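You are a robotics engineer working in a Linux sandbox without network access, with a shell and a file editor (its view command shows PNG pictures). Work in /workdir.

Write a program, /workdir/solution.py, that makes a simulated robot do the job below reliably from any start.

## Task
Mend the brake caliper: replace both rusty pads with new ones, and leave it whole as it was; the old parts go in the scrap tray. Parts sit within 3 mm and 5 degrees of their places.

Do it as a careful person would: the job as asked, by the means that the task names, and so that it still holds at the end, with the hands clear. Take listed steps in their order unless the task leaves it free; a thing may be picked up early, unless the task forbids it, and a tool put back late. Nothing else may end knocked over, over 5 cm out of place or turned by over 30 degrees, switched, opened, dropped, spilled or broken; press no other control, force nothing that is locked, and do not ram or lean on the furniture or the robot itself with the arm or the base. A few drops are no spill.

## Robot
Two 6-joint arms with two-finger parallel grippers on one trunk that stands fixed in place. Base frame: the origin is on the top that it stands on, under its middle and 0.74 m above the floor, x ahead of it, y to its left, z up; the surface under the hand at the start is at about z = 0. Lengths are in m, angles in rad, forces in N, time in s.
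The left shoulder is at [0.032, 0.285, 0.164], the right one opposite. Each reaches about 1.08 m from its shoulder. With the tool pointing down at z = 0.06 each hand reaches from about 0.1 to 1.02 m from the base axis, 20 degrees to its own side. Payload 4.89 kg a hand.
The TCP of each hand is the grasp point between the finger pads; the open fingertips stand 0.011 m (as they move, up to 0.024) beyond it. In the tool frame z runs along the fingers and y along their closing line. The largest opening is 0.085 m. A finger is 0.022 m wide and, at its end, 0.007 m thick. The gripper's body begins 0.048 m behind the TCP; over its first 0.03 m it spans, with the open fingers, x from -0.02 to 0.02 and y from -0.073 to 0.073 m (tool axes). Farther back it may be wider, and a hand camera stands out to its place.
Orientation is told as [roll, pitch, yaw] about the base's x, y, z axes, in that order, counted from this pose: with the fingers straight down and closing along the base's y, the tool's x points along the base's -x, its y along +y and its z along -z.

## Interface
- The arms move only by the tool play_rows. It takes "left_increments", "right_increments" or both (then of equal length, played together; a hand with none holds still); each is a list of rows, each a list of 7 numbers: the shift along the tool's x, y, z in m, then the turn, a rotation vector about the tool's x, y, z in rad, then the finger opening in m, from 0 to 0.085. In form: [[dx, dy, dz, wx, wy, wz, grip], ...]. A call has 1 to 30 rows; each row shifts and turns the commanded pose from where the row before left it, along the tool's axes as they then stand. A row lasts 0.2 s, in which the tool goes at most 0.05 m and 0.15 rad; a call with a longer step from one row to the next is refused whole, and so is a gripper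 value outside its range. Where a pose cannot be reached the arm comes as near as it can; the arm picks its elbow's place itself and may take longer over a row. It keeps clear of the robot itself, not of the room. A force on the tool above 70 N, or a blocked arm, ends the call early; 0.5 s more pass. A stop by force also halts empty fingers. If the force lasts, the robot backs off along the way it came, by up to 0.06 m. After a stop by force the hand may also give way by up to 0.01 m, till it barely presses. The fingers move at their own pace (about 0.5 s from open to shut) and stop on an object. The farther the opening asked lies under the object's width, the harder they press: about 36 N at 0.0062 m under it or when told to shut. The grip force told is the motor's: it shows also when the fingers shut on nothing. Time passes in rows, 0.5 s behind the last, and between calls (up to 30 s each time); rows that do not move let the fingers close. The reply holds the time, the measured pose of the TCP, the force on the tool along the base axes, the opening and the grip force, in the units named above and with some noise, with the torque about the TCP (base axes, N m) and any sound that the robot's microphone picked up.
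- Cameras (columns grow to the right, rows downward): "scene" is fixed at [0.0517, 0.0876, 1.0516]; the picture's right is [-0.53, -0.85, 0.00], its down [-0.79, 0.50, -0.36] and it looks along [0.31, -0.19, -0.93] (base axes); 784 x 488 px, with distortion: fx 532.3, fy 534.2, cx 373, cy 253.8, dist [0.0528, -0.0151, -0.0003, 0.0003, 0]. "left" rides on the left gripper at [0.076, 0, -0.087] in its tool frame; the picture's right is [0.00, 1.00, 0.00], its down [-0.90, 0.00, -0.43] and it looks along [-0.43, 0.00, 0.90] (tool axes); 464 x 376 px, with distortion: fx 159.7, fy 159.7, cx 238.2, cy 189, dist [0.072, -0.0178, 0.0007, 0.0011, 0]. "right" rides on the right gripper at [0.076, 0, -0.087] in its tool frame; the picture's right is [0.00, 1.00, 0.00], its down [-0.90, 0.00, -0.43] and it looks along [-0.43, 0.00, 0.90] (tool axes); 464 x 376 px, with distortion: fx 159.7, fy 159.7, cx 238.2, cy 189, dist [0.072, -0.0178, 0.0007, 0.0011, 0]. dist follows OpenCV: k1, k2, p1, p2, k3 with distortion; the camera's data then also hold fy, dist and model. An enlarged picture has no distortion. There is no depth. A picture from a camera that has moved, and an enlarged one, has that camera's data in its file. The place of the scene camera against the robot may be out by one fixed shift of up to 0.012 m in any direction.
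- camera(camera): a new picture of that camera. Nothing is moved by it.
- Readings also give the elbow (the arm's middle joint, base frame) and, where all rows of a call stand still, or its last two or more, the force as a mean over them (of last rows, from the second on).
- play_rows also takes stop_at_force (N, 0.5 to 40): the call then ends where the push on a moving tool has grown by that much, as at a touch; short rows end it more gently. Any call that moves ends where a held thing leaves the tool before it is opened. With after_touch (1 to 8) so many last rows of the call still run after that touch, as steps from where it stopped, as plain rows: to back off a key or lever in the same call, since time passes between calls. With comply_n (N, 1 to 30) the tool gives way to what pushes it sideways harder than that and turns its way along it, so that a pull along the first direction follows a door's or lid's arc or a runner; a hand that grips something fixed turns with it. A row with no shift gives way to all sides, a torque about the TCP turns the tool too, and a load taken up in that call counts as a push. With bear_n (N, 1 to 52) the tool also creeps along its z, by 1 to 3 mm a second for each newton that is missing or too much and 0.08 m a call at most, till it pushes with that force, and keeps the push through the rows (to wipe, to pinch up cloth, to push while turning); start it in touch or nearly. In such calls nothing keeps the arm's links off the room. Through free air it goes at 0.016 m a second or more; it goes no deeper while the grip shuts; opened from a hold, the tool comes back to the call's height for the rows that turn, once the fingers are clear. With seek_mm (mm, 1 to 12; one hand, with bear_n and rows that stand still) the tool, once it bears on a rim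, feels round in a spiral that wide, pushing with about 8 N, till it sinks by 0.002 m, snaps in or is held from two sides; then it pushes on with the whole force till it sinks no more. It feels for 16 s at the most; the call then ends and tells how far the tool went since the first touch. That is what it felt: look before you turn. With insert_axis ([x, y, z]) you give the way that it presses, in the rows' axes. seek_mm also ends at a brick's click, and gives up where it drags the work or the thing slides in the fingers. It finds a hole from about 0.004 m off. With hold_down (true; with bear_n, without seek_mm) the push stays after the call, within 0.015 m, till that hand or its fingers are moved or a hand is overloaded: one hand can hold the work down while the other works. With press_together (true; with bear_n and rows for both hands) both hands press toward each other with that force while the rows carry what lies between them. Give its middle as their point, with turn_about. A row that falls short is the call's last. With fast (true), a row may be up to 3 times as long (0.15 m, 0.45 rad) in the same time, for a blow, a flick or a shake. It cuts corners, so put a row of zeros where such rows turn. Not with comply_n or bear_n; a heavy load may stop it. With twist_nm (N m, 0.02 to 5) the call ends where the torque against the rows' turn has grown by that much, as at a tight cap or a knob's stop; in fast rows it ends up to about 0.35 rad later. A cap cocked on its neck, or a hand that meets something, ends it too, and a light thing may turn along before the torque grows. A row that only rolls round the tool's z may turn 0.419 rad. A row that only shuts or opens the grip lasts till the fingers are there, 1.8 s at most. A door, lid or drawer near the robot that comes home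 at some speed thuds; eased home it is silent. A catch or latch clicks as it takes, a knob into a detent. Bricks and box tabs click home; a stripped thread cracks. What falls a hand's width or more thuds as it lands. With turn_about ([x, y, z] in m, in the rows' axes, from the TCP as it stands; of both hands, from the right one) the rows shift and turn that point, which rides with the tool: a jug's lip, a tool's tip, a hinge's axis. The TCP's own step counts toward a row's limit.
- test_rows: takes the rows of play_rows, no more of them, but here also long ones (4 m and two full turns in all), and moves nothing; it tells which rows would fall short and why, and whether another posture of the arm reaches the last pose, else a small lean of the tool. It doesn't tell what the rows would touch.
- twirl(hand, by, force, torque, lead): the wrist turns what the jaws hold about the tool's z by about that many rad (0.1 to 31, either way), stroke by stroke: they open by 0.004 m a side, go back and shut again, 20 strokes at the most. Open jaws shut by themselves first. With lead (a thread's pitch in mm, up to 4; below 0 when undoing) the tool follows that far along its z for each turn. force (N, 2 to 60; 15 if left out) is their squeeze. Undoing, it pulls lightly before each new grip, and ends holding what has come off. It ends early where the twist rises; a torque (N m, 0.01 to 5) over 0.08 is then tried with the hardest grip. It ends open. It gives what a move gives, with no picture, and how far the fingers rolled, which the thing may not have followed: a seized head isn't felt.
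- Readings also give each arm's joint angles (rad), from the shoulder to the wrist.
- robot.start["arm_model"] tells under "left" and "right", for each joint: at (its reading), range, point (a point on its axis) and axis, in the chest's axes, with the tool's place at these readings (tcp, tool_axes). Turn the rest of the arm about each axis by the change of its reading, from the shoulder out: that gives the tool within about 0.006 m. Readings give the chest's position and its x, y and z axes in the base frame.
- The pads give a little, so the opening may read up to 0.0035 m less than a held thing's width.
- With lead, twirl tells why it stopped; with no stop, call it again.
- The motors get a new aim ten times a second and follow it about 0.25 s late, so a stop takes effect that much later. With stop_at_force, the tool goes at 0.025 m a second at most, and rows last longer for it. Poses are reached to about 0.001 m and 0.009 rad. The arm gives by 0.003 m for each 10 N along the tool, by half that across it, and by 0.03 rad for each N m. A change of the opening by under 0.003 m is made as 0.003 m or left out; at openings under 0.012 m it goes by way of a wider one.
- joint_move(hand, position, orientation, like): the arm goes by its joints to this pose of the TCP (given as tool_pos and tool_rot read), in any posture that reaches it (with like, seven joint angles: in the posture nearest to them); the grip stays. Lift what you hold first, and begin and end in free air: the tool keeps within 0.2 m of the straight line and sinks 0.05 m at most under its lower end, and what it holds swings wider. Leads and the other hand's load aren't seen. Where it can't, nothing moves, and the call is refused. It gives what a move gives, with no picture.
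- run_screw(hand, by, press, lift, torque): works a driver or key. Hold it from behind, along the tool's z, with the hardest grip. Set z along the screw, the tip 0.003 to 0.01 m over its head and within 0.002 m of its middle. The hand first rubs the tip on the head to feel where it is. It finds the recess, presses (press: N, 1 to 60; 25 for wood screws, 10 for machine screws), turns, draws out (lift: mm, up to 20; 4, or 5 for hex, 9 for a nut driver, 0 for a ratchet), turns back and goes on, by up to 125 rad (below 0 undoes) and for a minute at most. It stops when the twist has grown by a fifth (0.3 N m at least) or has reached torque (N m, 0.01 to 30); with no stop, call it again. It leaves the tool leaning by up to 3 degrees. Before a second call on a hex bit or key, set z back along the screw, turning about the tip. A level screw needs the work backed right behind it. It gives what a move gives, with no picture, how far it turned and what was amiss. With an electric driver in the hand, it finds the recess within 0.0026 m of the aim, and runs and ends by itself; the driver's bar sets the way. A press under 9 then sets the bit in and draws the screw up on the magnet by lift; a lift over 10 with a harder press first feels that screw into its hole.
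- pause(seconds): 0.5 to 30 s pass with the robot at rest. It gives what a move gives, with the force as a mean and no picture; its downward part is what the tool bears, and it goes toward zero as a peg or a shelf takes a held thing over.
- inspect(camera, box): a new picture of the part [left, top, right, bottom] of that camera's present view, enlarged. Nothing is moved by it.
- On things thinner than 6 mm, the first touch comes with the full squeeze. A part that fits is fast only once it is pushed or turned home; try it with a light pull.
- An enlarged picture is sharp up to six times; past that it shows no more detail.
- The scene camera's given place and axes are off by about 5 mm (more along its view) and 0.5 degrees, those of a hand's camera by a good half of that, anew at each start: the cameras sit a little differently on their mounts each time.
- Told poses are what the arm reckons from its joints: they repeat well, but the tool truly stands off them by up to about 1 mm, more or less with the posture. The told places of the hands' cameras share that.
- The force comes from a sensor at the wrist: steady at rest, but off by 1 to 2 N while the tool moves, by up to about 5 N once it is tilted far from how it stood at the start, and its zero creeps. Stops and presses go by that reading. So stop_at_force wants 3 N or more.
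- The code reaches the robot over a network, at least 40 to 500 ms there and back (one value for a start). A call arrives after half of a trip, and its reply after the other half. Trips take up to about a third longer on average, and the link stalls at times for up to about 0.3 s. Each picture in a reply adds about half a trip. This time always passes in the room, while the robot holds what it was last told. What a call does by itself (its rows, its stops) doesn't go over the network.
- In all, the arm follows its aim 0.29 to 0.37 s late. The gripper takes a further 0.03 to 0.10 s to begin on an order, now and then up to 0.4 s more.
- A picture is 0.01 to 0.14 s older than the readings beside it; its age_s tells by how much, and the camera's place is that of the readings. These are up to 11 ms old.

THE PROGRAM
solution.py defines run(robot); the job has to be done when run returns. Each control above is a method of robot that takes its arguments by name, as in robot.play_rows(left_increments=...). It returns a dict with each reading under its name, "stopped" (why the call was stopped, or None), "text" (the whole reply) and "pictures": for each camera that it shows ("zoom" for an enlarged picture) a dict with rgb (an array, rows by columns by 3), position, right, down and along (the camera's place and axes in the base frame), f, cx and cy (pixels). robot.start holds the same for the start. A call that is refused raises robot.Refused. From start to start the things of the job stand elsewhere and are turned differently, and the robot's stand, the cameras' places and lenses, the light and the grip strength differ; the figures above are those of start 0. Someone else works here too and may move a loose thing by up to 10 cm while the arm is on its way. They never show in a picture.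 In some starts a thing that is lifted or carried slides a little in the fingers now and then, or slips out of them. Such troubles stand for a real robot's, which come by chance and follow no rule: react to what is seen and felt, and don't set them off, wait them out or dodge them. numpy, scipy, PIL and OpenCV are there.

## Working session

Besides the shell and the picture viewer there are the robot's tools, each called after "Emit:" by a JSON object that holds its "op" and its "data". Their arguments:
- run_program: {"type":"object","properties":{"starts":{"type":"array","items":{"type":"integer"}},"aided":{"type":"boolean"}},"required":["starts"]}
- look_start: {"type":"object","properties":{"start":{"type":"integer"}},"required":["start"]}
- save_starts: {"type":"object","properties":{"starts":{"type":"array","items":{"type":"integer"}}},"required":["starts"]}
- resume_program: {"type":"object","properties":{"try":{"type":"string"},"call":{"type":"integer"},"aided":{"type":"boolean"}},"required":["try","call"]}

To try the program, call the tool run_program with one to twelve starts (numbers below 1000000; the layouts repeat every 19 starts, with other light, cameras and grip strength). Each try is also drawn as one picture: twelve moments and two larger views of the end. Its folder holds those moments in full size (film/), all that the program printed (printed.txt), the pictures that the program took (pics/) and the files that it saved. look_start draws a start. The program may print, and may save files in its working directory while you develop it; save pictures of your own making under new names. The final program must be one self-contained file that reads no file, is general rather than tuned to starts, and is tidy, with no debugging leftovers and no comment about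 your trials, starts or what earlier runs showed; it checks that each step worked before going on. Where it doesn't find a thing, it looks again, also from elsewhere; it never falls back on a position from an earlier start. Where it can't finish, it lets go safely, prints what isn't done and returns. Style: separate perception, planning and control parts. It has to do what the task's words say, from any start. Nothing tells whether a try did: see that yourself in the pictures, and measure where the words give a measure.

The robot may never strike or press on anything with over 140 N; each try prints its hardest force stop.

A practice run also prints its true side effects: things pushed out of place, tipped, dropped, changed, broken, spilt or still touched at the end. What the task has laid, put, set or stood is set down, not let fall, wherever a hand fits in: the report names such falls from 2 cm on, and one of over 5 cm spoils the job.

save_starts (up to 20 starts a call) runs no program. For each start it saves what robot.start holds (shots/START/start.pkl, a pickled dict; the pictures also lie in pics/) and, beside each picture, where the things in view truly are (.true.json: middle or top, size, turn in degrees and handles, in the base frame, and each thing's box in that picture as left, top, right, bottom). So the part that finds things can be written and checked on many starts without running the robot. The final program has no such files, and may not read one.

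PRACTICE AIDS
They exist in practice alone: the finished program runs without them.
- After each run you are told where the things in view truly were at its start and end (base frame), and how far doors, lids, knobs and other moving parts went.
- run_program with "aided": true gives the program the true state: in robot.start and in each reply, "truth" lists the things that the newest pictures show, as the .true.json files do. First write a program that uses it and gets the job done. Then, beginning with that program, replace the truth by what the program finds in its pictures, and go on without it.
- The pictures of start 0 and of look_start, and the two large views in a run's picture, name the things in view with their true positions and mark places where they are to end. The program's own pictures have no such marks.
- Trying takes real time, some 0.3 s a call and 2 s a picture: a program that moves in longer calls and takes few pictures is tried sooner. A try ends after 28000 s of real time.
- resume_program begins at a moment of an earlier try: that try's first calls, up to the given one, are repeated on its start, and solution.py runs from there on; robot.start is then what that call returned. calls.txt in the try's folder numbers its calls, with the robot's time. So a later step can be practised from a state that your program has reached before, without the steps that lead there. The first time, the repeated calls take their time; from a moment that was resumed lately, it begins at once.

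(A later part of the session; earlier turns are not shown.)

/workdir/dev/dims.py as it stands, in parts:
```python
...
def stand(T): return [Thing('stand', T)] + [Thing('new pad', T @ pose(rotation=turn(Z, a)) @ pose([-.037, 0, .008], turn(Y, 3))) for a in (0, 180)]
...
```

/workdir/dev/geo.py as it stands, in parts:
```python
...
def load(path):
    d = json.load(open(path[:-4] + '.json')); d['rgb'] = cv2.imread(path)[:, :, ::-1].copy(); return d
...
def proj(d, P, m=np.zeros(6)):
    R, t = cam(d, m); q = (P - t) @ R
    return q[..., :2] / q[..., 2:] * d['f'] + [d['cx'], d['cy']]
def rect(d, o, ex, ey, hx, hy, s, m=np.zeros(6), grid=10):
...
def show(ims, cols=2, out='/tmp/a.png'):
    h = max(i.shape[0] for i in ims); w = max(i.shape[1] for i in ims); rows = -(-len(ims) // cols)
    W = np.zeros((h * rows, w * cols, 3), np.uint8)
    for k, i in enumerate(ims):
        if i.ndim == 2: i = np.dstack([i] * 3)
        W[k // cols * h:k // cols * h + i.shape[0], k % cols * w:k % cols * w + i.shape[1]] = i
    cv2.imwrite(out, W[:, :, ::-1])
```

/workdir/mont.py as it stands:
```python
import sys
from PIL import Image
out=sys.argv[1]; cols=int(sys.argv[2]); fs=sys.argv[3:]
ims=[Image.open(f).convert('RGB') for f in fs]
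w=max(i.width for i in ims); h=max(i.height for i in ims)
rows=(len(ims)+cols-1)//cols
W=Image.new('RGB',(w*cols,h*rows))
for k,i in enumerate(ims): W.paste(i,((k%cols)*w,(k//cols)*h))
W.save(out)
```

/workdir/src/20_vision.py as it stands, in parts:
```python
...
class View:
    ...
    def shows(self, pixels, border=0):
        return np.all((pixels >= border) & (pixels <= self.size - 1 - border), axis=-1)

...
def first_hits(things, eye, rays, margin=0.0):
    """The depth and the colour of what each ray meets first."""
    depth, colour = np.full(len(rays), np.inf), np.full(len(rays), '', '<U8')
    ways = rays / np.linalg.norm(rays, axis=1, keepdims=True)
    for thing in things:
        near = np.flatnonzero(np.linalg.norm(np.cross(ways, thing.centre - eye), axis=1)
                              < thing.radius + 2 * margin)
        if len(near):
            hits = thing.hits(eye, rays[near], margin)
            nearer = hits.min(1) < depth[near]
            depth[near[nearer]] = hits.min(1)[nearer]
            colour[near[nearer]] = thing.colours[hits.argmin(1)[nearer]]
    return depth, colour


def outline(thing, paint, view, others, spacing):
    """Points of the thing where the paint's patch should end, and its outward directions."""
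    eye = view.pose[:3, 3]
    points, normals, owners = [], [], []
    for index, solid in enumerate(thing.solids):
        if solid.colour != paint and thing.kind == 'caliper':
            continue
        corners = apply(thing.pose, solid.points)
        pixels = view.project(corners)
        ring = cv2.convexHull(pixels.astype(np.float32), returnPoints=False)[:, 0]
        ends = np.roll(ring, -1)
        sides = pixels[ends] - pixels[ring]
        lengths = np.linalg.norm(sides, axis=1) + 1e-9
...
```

```bash
cd /workdir; ls runs/010_start0/pics/*.png | xargs -n1 basename | tr '\n' ' '; python mont.py /tmp/a.png 4 $(ls runs/010_start0/pics/*zoom.png | head -12); grep -A12 "jaws 0.0 " runs/010_start7/printed.txt | head -14
```

```text
000_left.png 000_right.png 000_scene.png 008_right.png 009_zoom.png 010_zoom.png 011_zoom.png 015_zoom.png 017_zoom.png 018_right.png 022_zoom.png 024_zoom.png 055_zoom.png 056_right.png 075_zoom.png 076_right.png 080_zoom.png 083_zoom.png 086_right.png 093_right.png 094_zoom.png right jaws 0.0 0.0121 25.0 [0.2736 0.0142 0.1401] [ 0.5 -0.7  0.3]
right move [0.264  0.014  0.1385] err mm [ 3.3 -0.   1.7] mrad [  0. -12.   4.] F [12.1  0.  -0.6] w 0.0121 t 44.2
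right move [0.244  0.014  0.1385] err mm [ 2.8 -0.3  2. ] mrad [  0. -10.   4.] F [11.2 -0.5  0. ] w 0.0121 t 46.8
right move [0.224  0.014  0.1385] err mm [ 3.  -0.2  1.6] mrad [  2. -14.   4.] F [11.8 -0.4 -0.1] w 0.0121 t 49.4
right move [0.204  0.014  0.1385] err mm [ 2.7 -0.3  1.5] mrad [  2. -14.   4.] F [12.3 -0.4  0. ] w 0.0121 t 52.0
right move [0.1954 0.014  0.1385] err mm [ 2.6 -0.6  1.5] mrad [  0. -12.   6.] F [12.6 -0.4 -0.3] w 0.0121 t 54.3
right move [0.1955 0.014  0.1385] err mm [ 2.5 -0.6  1.5] mrad [  0. -12.   6.] F [12.4 -0.6 -0.5] w 0.0121 t 55.7
right move [0.1976 0.0139 0.1384] err mm [ 0.3 -0.2  1.2] mrad [  0. -11.   6.] F [ 6.7 -0.3  0.9] w 0.0121 t 57.3
right move [0.1987 0.0138 0.1386] err mm [-0.7 -0.3  1.1] mrad [ 2. -7.  7.] F [ 3.8 -0.2  0.3] w 0.0121 t 58.8
right move [0.1994 0.0138 0.1386] err mm [-1.4 -0.3  1.2] mrad [ 2. -4.  8.] F [ 0.9 -0.5  0. ] w 0.0121 t 60.2
right jaws 0.03 0.0295 0.1 [0.198  0.0135 0.1399] [ 0.4 -0.7 -0.1]
right move [0.1994 0.0138 0.1786] err mm [-1.5 -0.2  1.2] mrad [ 2. -4.  6.] F [ 0.3  0.1 -0.7] w 0.0295 t 63.7
   TRUE retaining pin [ -7.  26. 119.] -90.0 90
--
```

View /tmp/a.png

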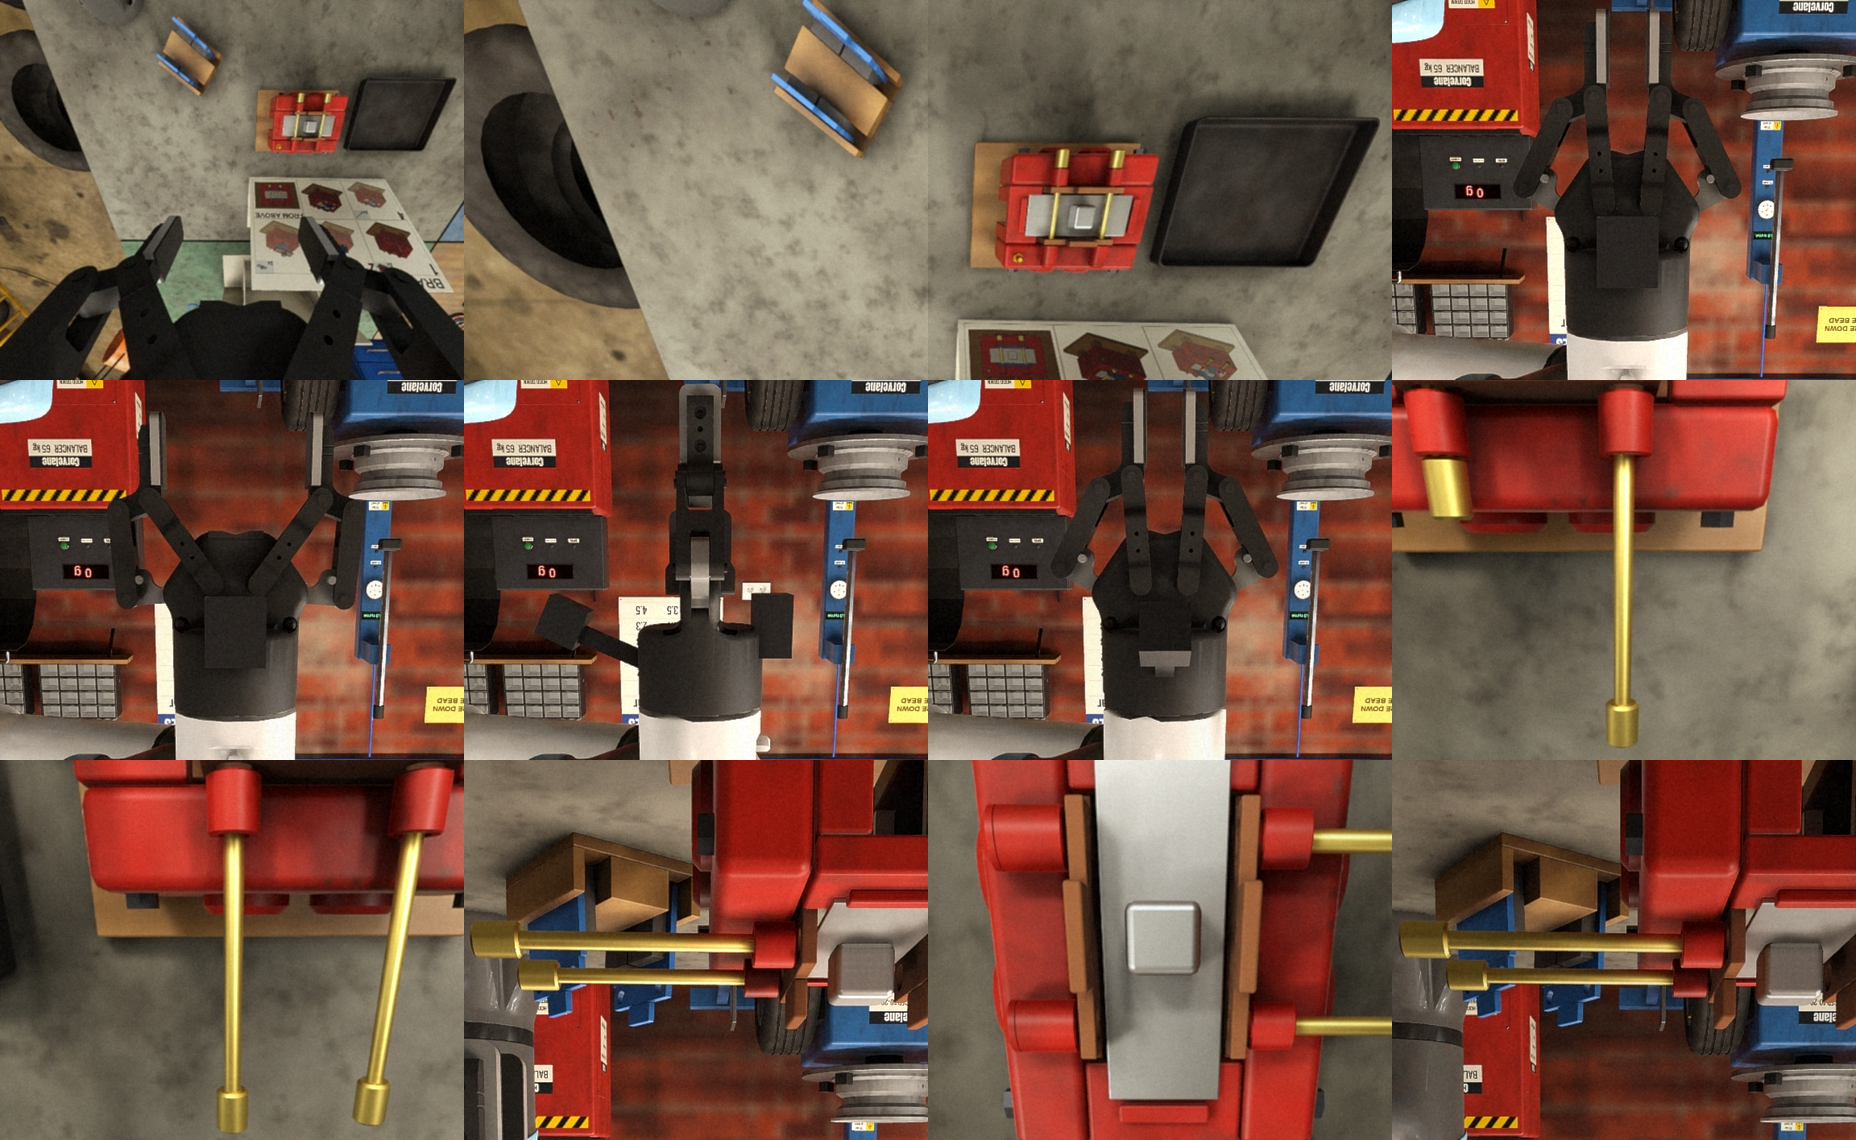

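```bash
cd /workdir/dev && cat > /tmp/g.py <<'EOF'
import sys; sys.path.insert(0,'/workdir/dev')
from geo import *
P='/workdir/runs/010_start0/pics/'
o=[0.3,-0.1,0.37]
show([rect(load(P+f'{n:03d}_zoom.png'),o,[1,0,0],[0,0,-1],110,110,2.7) for n in (15,17,22)],3)
d=load(P+'009_zoom.png'); print({k:v for k,v in d.items() if k!='rgb'})
d=load(P+'011_zoom.png'); print({k:v for k,v in d.items() if k!='rgb'})
EOF
python /tmp/g.py; cat ../runs/010_start0/calls.txt | sed -n 8,16p; cat ../shots/3/pics/*scene.true.json | head -c 1500
```

```text
{'position': [0.3032, -0.1491, 0.4868], 'right': [0.0009, 1.0, 0.0003], 'down': [0.903, -0.001, 0.4295], 'along': [0.4295, -0.0002, -0.903], 'f': 166.8, 'cx': 241.0, 'cy': 192.1, 'age_s': 0.099}
{'position': [0.3033, -0.1491, 0.4868], 'right': [0.0009, 1.0, 0.0004], 'down': [0.9031, -0.001, 0.4293], 'along': [0.4293, -0.0001, -0.9031], 'f': 339.3, 'cx': 13.4, 'cy': 350.5, 'age_s': 0.083}
8 13.0 s inspect
9 13.1 s inspect
10 16.9 s play_rows
11 20.3 s play_rows
12 20.4 s inspect
13 22.2 s play_rows
14 22.2 s inspect
15 22.4 s camera
16 24.2 s play_rows
{"time_s": 0.0, "things": [{"name": "new blue pad", "centre": [0.25, -0.301, 0.054], "size": [0.076, 0.016, 0.092], "yaw": -98.0, "tilt": 3, "foot_top_z": [0.007, 0.1], "box": [371, 391, 407, 486]}, {"name": "new blue pad", "centre": [0.192, -0.293, 0.054], "size": [0.076, 0.016, 0.092], "yaw": 82.0, "tilt": 3, "foot_top_z": [0.007, 0.1], "box": [320, 407, 354, 506]}, {"name": "anti-rattle plate", "centre": [0.28, -0.06, 0.123], "size": [0.104, 0.039, 0.022], "yaw": -90.0, "tilt": 0, "foot_top_z": [0.112, 0.134], "box": [294, 245, 350, 295]}, {"name": "retaining pin", "centre": [0.274, -0.034, 0.119], "size": [0.012, 0.012, 0.104], "yaw": -90.0, "tilt": 90, "foot_top_z": [0.113, 0.125], "box":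 [269, 248, 327, 271]}, {"name": "retaining pin", "centre": [0.274, -0.086, 0.119], "size": [0.012, 0.012, 0.104], "yaw": -90.0, "tilt": 90, "foot_top_z": [0.113, 0.125], "box": [284, 269, 344, 293]}, {"name": "rusty pad", "centre": [0.303, -0.06, 0.096], "size": [0.076, 0.008, 0.092], "yaw": -90.0, "tilt": 0, "foot_top_z": [0.05, 0.142], "box": [323, 240, 350, 281]}, {"name": "rusty pad", "centre": [0.257, -0.06, 0.096], "size": [0.076, 0.008, 0.092], "yaw": 90.0, "tilt": 0, "foot_top_z": [0.05, 0.142], "box": [290, 250, 317, 295]}, {"name": "scrap tray inside", "top": [0.265, 0.195, 0.004], "size": [0.196, 0.156], "yaw": -90.0}, {"name": "leaflet", "centre": [0.519, -0.167, 0.133], "size": [0.42, 0.193, 0.265], "yaw": -77.0, "tilt": 0, "foot_top_z": [0.0, 0.265], "box": [365, 96, 723, 
```

View /tmp/a.png

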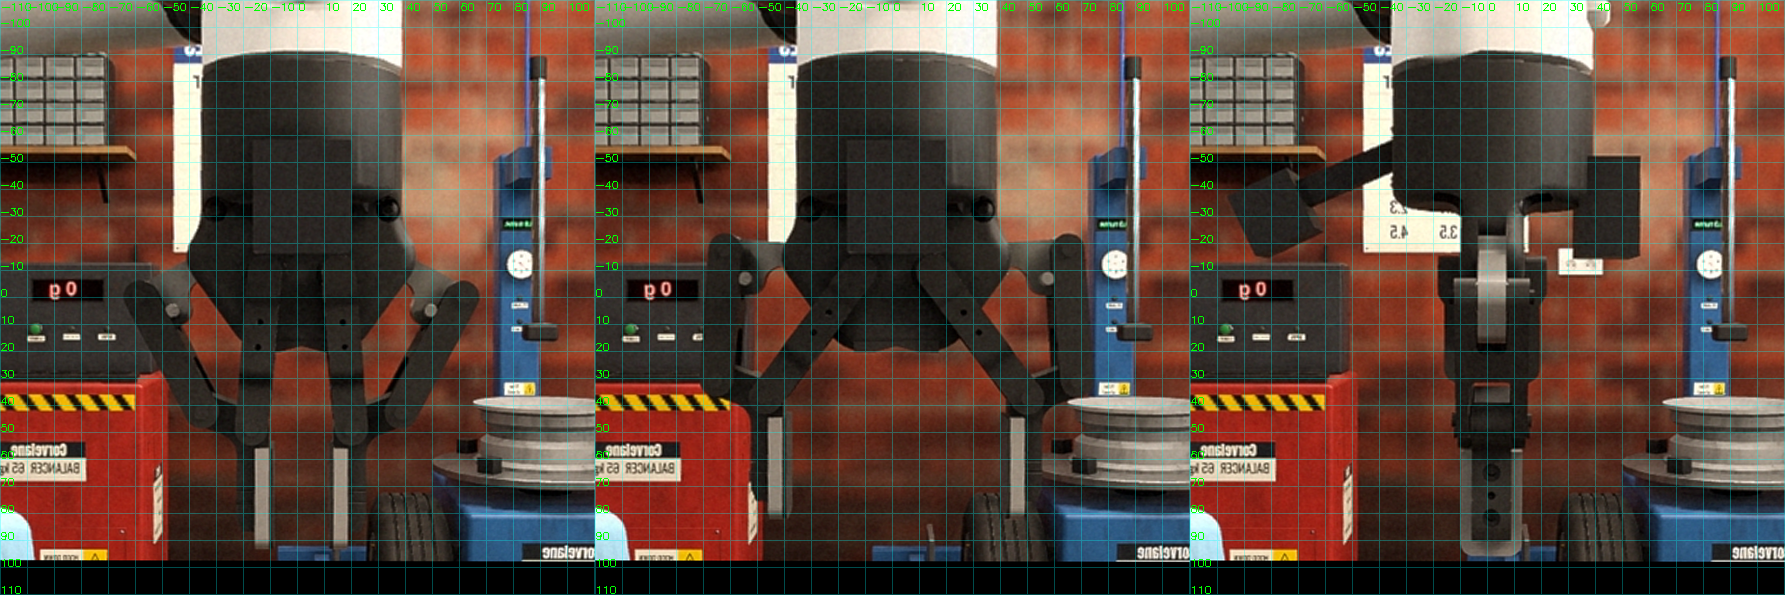

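```bash
cd /workdir
rm src/18_things.py
cat > src/10_geometry.py <<'EOF'
"""Replace the two pads of a brake caliper.

One hand holds the caliper down while the other draws the retaining pins back till they
clear the pads.  The anti-rattle plate waits on the bench, the rusty pads are laid in the
scrap tray, and the new pads, the plate and the pins go in as the leaflet shows.

Every step begins and ends with a look, and the next step follows from what was seen.  So a
thing that has slipped or has been moved is found again, and its step is done again.

The parts of the file: geometry, perception, planning, control, and the job itself.
"""
import collections
import functools
import itertools

import cv2
import numpy as np
from scipy.spatial import ConvexHull
from scipy.spatial.transform import Rotation

# ==========================================================================================
# Geometry: poses (4 x 4 matrices, metres, degrees) and the shapes of the things
# ==========================================================================================

MM = 1e-3
X, Y, Z = np.eye(3)


def turn(axis, degrees):
    return Rotation.from_rotvec(np.asarray(axis, float) * np.radians(degrees)).as_matrix()


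def pose(position=(0, 0, 0), rotation=None):
    result = np.eye(4)
    result[:3, 3] = position
    if rotation is not None:
        result[:3, :3] = rotation
    return result


def inverse(frame):
    return pose(-frame[:3, :3].T @ frame[:3, 3], frame[:3, :3].T)


def apply(frame, points):
    return np.asarray(points) @ frame[:3, :3].T + frame[:3, 3]


def shifted(frame, offset):
    """The frame moved along the base's axes."""
    return pose(offset) @ frame


def nudge(step):
    """The pose for a shift and a rotation vector, given as six numbers."""
    return pose(step[:3], Rotation.from_rotvec(step[3:]).as_matrix())


def rotvec(rotation):
    return Rotation.from_matrix(rotation).as_rotvec()


def unit(vector):
    return vector / max(np.linalg.norm(vector), 1e-12)


def angle(a, b):
    """The angle between two directions."""
    return np.degrees(np.arccos(np.clip(unit(a) @ unit(b), -1, 1)))


def heading(vector):
    return np.degrees(np.arctan2(vector[1], vector[0]))


def apart(a, b):
    """The distance and the turn between two poses."""
    return (np.linalg.norm(a[:3, 3] - b[:3, 3]),
            np.degrees(np.linalg.norm(rotvec(a[:3, :3].T @ b[:3, :3]))))


# A convex piece of one colour.  Its outline is made of points, its bulk of planes.
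Solid = collections.namedtuple('Solid', 'colour points planes')


def hull(colour, points, bulk=None):
    """The solid round the points (mm)."""
    planes = ConvexHull(np.asarray(points if bulk is None else bulk, float) * MM).equations
    return Solid(colour, np.asarray(points, float) * MM, np.unique(planes.round(7), axis=0))


def box(colour, xs, ys, zs, fillet=0.0):
    """A block between the given limits (mm), with rounded edges."""
    limits = np.sort(np.array([xs, ys, zs], float))
    corners = np.array(list(itertools.product(*limits)))
    if not fillet:
        return hull(colour, corners)
    outward = np.sign(corners - limits.mean(1))
    ways = np.array([unit(np.array(way, float)) * (1 + 0.03 * (sum(way) > 1))
                     for way in itertools.product((0, 1), repeat=3) if any(way)])
    points = corners[:, None] + fillet * outward[:, None] * (ways - 1)
    return hull(colour, points.reshape(-1, 3), corners)


def turned(colour, axis, centre, profile, sides=16):
    """A round piece along an axis (0, 1 or 2); profile lists (place on the axis, radius)."""
    phi = np.arange(sides) * 2 * np.pi / sides
    ring = np.c_[np.cos(phi), np.sin(phi)] * 1.01
    return hull(colour, np.vstack([np.insert(centre + radius * ring, axis, at, axis=1)
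                                   for at, radius in profile]))


class Shape:
    """A rigid set of solids.  paint is the colour by which the cameras know it."""

    def __init__(self, name, paint, solids):
        self.name, self.paint, self.solids = name, paint, solids
        self.points = np.vstack([solid.points for solid in solids])
        self.planes = np.vstack([solid.planes for solid in solids]).astype(np.float32)
        self.first_plane = np.cumsum([0] + [len(solid.planes) for solid in solids[:-1]])
        self.colours = np.array([solid.colour for solid in solids])
        self.middle = (self.points.min(0) + self.points.max(0)) / 2
        self.radius = np.linalg.norm(self.points - self.middle, axis=1).max()

    @functools.cached_property
    def skin(self):
        """Points all over the surface, closer together on small solids."""
        patches = []
        for solid in self.solids:
            size = np.ptp(solid.points, axis=0).max()
            spacing = np.clip(size / 12, 3 * MM, 10 * MM)
            count = int(1.5 * size / spacing) + 1
            shares = np.array([(i, j, count - i - j) for i in range(count + 1)
                               for j in range(count + 1 - i)]) / count
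            points = (shares @ solid.points[ConvexHull(solid.points).simplices]).reshape(-1, 3)
            kept = np.unique((points / spacing).round(), axis=0, return_index=True)[1]
            patches += [solid.points, points[kept]]
        return np.vstack(patches)


class Thing:
    """A shape at a place.  The place of a thing that rests on a support is counted from that."""

    def __init__(self, shape, place, support=None):
        self.shape, self.place, self.support = shape, place, support

    def at(self, place):
        return Thing(self.shape, place)

    @property
    def pose(self):
        return self.place if self.support is None else self.support.pose @ self.place

    @property
    def centre(self):
        return apply(self.pose, self.shape.middle)

    @property
    def foot(self):
        """The height of the lowest point."""
        return apply(self.pose, self.shape.points)[:, 2].min()

    def hits(self, origin, rays, margin=0.0):
        """How far along each ray each solid begins (rays x solids); inf for a miss."""
        planes, first = self.shape.planes, self.shape.first_plane
        offset = planes[:, :3] @ apply(inverse(self.pose), origin) + planes[:, 3] - margin
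        slope = planes[:, :3] @ (rays @ self.pose[:3, :3]).T.astype(np.float32)
        slope[slope == 0] = 1e-12
        reach = -offset.astype(np.float32)[:, None] / slope
        enter = np.maximum.reduceat(np.where(slope < 0, reach, -np.inf), first)
        leave = np.minimum.reduceat(np.where(slope > 0, reach, np.inf), first)
        return np.where((enter < leave) & (enter > 0), enter, np.inf).T

    def distance(self, points):
        """About how far each point is from the thing; below zero inside it."""
        local = apply(inverse(self.pose), points).astype(np.float32)
        beyond = self.shape.planes[:, :3] @ local.T + self.shape.planes[:, 3:]
        return np.maximum.reduceat(beyond, self.shape.first_plane).min(0)


def together(support, riders):
    """One thing made of a support and what rests on it."""
    solids = [Solid(solid.colour, apply(rider.place, solid.points),
                    solid.planes @ inverse(rider.place))
              for rider in riders for solid in rider.shape.solids]
    shape = support.shape
    return Thing(Shape(shape.name, shape.paint, shape.solids + solids), support.pose)


EOF
cat > src/15_shapes.py <<'EOF'
def caliper_solids():
    """x runs along the pins, away from their heads; the origin is on the bench."""
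    solids = [box('wood', (-75, 75), (-100, 100), (0, 14), 1.5),
              turned('brass', 2, (42, -59), [(112, 5.5), (118, 5.5), (129, 2.5)], 8)]
    for side in (-1, 1):
        solids += [box('red', (28 * side, 56 * side), (-72.2, 72.2), (39, 112.6), 5.5),
                   box('red', (-28, 28), (39.3 * side, 72.3 * side), (100, 112), 1.5),
                   box('red', (-15.5, 15.5), (53.5 * side, 59.5 * side), (112, 115)),
                   box('red', (12.8 * side, 28 * side), (-39.3, 39.3), (40, 50)),
                   turned('red', 0, (26 * side, 119), [(-44, 7.7), (-28.3, 7.7)]),
                   turned('red', 0, (26 * side, 119), [(28.3, 9.1), (49, 9.1)])]
        for end in (-1, 1):
            solids += [
                box('red', (12.8 * side, 28 * side), (39.3 * end, 72 * end), (40, 100), 1.5),
                box('steel', (12 * side, 21 * side), (34 * end, 39 * end), (50, 104)),
                box('wood', (30 * side, 52 * side), (46 * end, 66 * end), (14, 40)),
                turned('red', 0, (21 * end, 76.5), [(56 * side, 16), (62 * side, 15)], 12),
                turned('iron', 0, (56 * end, 98), [(56 * side, 5.5), (62 * side, 5.5)], 6)]
    return solids


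def pad_solids(colour, lining):
    """x points to the lining, z to the tab; the origin is amid the back plate's foot."""
    return [box(colour, (-2.5, 2.5), (-38, 38), (0, 61.5), 0.8),
            box(colour, (-2.5, 2.5), (-35, 35), (61, 78), 0.8),
            box(colour, (-2.5, 2.5), (-14, 14), (77.5, 92), 1.0),
            box('lining', (2.5, 2.5 + lining), (-32.6, 32.6), (3, 51.3), 0.8)]


def tray_solids():
    """y runs along its length; the origin is on the bench."""
    solids = [box('black', (-82, 82), (-102, 102), (0, 4))]
    for side in (-1, 1):
        solids += [box('black', (79 * side, 85 * side), (-99, 99), (0, 28)),
                   box('black', (-79, 79), (99 * side, 105 * side), (0, 28))]
    return solids


CALIPER = Shape('caliper', 'red', caliper_solids())
RUSTY_PAD = Shape('rusty pad', 'rust', pad_solids('rust', 3))
NEW_PAD = Shape('new pad', 'blue', pad_solids('blue', 11))
TRAY = Shape('scrap tray', 'black', tray_solids())
PIN = Shape('pin', 'brass', [
    turned('brass', 0, (0, 0), [(-7.5, 5.2), (-6.7, 6), (6.7, 6), (7.5, 5.2)]),
    turned('brass', 0, (0, 0), [(7.5, 3), (90.5, 3), (96.5, 1.2)])])
PLATE = Shape('anti-rattle plate', 'steel', [
    box('steel', (-19.5, 19.5), (-52, 52), (0, 2)),
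    box('steel', (-10, 10), (-10, 10), (2, 22), 2.5)])
STAND = Shape('pad stand', 'wood', [
    box('wood', (-48, 48), (-52, 52), (0, 7)), box('wood', (-22, 22), (-52, 52), (7, 34)),
    box('wood', (-48, -41), (-52, 52), (7, 34)), box('wood', (41, 48), (-52, 52), (7, 34))])

# Room that is not for the hands: the robot's mast and shoulders, and what stands behind the work.
TRUNK = Shape('trunk', None, [turned('robot', 2, (0, 0), [(0, 65), (900, 65)], 8)] + [
    box('robot', (-40, 125), (250 * side, 500 * side), (0, 230)) for side in (-1, 1)])
BACKDROP = Shape('backdrop', None, [hull('paper', [
    (x, y, z) for y in (-500, 500) for x, z in ((100, 0), (175, 275), (400, 275), (400, 0))])])

# Where the parts belong, in the frame of the caliper or of the stand.
PIN_SEATS = [pose(np.array([-51.3, 26 * side, 119]) * MM) for side in (-1, 1)]
PLATE_SEATS = [pose(112 * MM * Z, turn(Z, yaw)) for yaw in (0, 180)]
PAD_SEATS = [pose(rotation=turn(Z, yaw)) @ pose(np.array([-24.5, 0, 50]) * MM)
             for yaw in (0, 180)]
STAND_SLOTS = [pose(rotation=turn(Z, yaw)) @ pose(np.array([-37, 0, 7.5]) * MM, turn(Y, 3))
               for yaw in (0, 180)]
SEATS = {PIN: PIN_SEATS, PLATE: PLATE_SEATS, NEW_PAD: PAD_SEATS, RUSTY_PAD: PAD_SEATS}
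PIN_CLEAR = 74.3 * MM   # drawn so far, a pin's tip has left the pads
PIN_DRAWN = 77.5 * MM   # and so far, its boss still holds it
TRAY_FLOOR = 4 * MM

# The camera on a hand, in the tool's frame.
CAMERA = pose((0.076, 0, -0.087), turn(Y, -25.45) @ turn(Z, 90))


def fingertip(opening):
    """How far the fingertips stand beyond the TCP."""
    return 0.0238 - 0.0128 * ((opening - 0.01) / 0.075) ** 2


@functools.lru_cache(maxsize=None)
def hand_shape(opening_mm):
    half, tip = opening_mm / 2, fingertip(opening_mm * MM) / MM
    finger = [(half, tip), (half + 9, tip), (half + 13, tip - 40), (half, tip - 40)]
    links = [(half, tip - 38), (half + 28, tip - 44), (68, -66), (70, -92), (8, -85)]
    solids = [box('robot', (-20, 20), (-42, 42), (-100, -48)),
              turned('robot', 2, (0, 0), [(-280, 48), (-100, 40)], 10),
              box('robot', (-58, 102), (-20, 20), (-128, -80))]
    for side, (profile, depth) in itertools.product((-1, 1), ((finger, 11), (links, 19))):
        solids.append(hull('robot', [(x, y * side, z) for x in (-depth, depth)
                                     for y, z in profile]))
    return Shape('hand', None, solids)


def hand(opening, tool=np.eye(4)):
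    return Thing(hand_shape(round(opening / MM)), tool)


EOF
python - <<'EOF'
import re
s=open('/workdir/src/20_vision.py').read()
s=s.replace('# '+'='*86,'# '+'='*90)
s=s.replace("thing.radius","thing.shape.radius").replace("thing.colours","thing.shape.colours").replace("thing.solids","thing.shape.solids")
open('/workdir/src/20_vision.py','w').write(s)
EOF
cat > /tmp/g.py <<'EOF'
import sys; sys.path.insert(0,'/workdir/dev')
from geo import *
for s in range(19):
    out=[]
    for cam_ in ('scene','left'):
        f=glob.glob(f'/workdir/shots/{s}/pics/*{cam_}.png')[0]; d=load(f)
        T=[t for t in json.load(open(f[:-4]+'.true.json'))['things'] if t['name']=='scrap tray']
        if not T: continue
        c=np.array(T[0]['centre']); c[2]=.004
        def val(P):
            u=proj(d,P).round().astype(int); ok=(u>=0).all(1)&(u[:,0]<d['rgb'].shape[1])&(u[:,1]<d['rgb'].shape[0]); u=u[ok]
            return d['rgb'][u[:,1],u[:,0]]
        g=np.mgrid[-1:1:9j,-1:1:9j].reshape(2,-1).T
        a=val(c+np.c_[g*[.05,.07],0*g[:,0]]); b=val(c+[-.15,-.1,0]+np.c_[g*[.04,.1],0*g[:,0]])
        if len(a) and len(b): out.append((cam_,np.median(a,0),np.percentile(a[:,1],90),np.median(b,0)))
    print(s,*out)
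EOF
python /tmp/g.py
```

```text
0 ('scene', array([67., 55., 46.]), np.float64(64.0), array([108.,  94.,  75.]))
1 ('scene', array([98., 87., 76.]), np.float64(94.0), array([132., 120., 102.])) ('left', array([49., 41., 35.]), np.float64(47.0), array([82., 73., 58.]))
2
3 ('scene', array([61., 56., 51.]), np.float64(65.0), array([214., 209., 203.]))
4 ('scene', array([77., 71., 65.]), np.float64(82.0), array([97., 92., 79.]))
5 ('scene', array([56., 55., 52.]), np.float64(62.0), array([152., 159., 163.]))
6
7 ('scene', array([46., 44., 40.]), np.float64(51.0), array([77., 76., 65.]))
8 ('scene', array([58., 54., 49.]), np.float64(64.0), array([103., 101.,  88.])) ('left', array([53., 48., 44.]), np.float64(55.0), array([105. , 101.5,  87.5]))
9 ('scene', array([60., 52., 45.]), np.float64(58.0), array([108.,  97.,  81.]))
10 ('scene', array([66., 57., 50.]), np.float64(68.0), array([108.,  99.,  83.]))
11 ('scene', array([66., 60., 58.]), np.float64(70.0), array([107., 102.,  92.]))
12 ('scene', array([71., 62., 57.]), np.float64(71.0), array([122., 112.,  97.]))
13
14 ('scene', array([86., 39., 37.]), np.float64(89.0), array([128., 120., 105.])) ('left', array([54., 53., 51.]), np.float64(61.0), array([95., 97., 87.]))
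15 ('scene', array([59., 56., 55.]), np.float64(66.0), array([105., 103.,  96.])) ('left', array([58., 57., 56.]), np.float64(65.0), array([113., 113., 104.]))
16 ('scene', array([76., 69., 62.]), np.float64(77.0), array([113., 107.,  91.]))
17 ('scene', array([54., 55., 54.]), np.float64(158.0), array([114., 118., 119.]))
18 ('scene', array([87., 80., 74.]), np.float64(90.0), array([110., 105.,  92.]))
```

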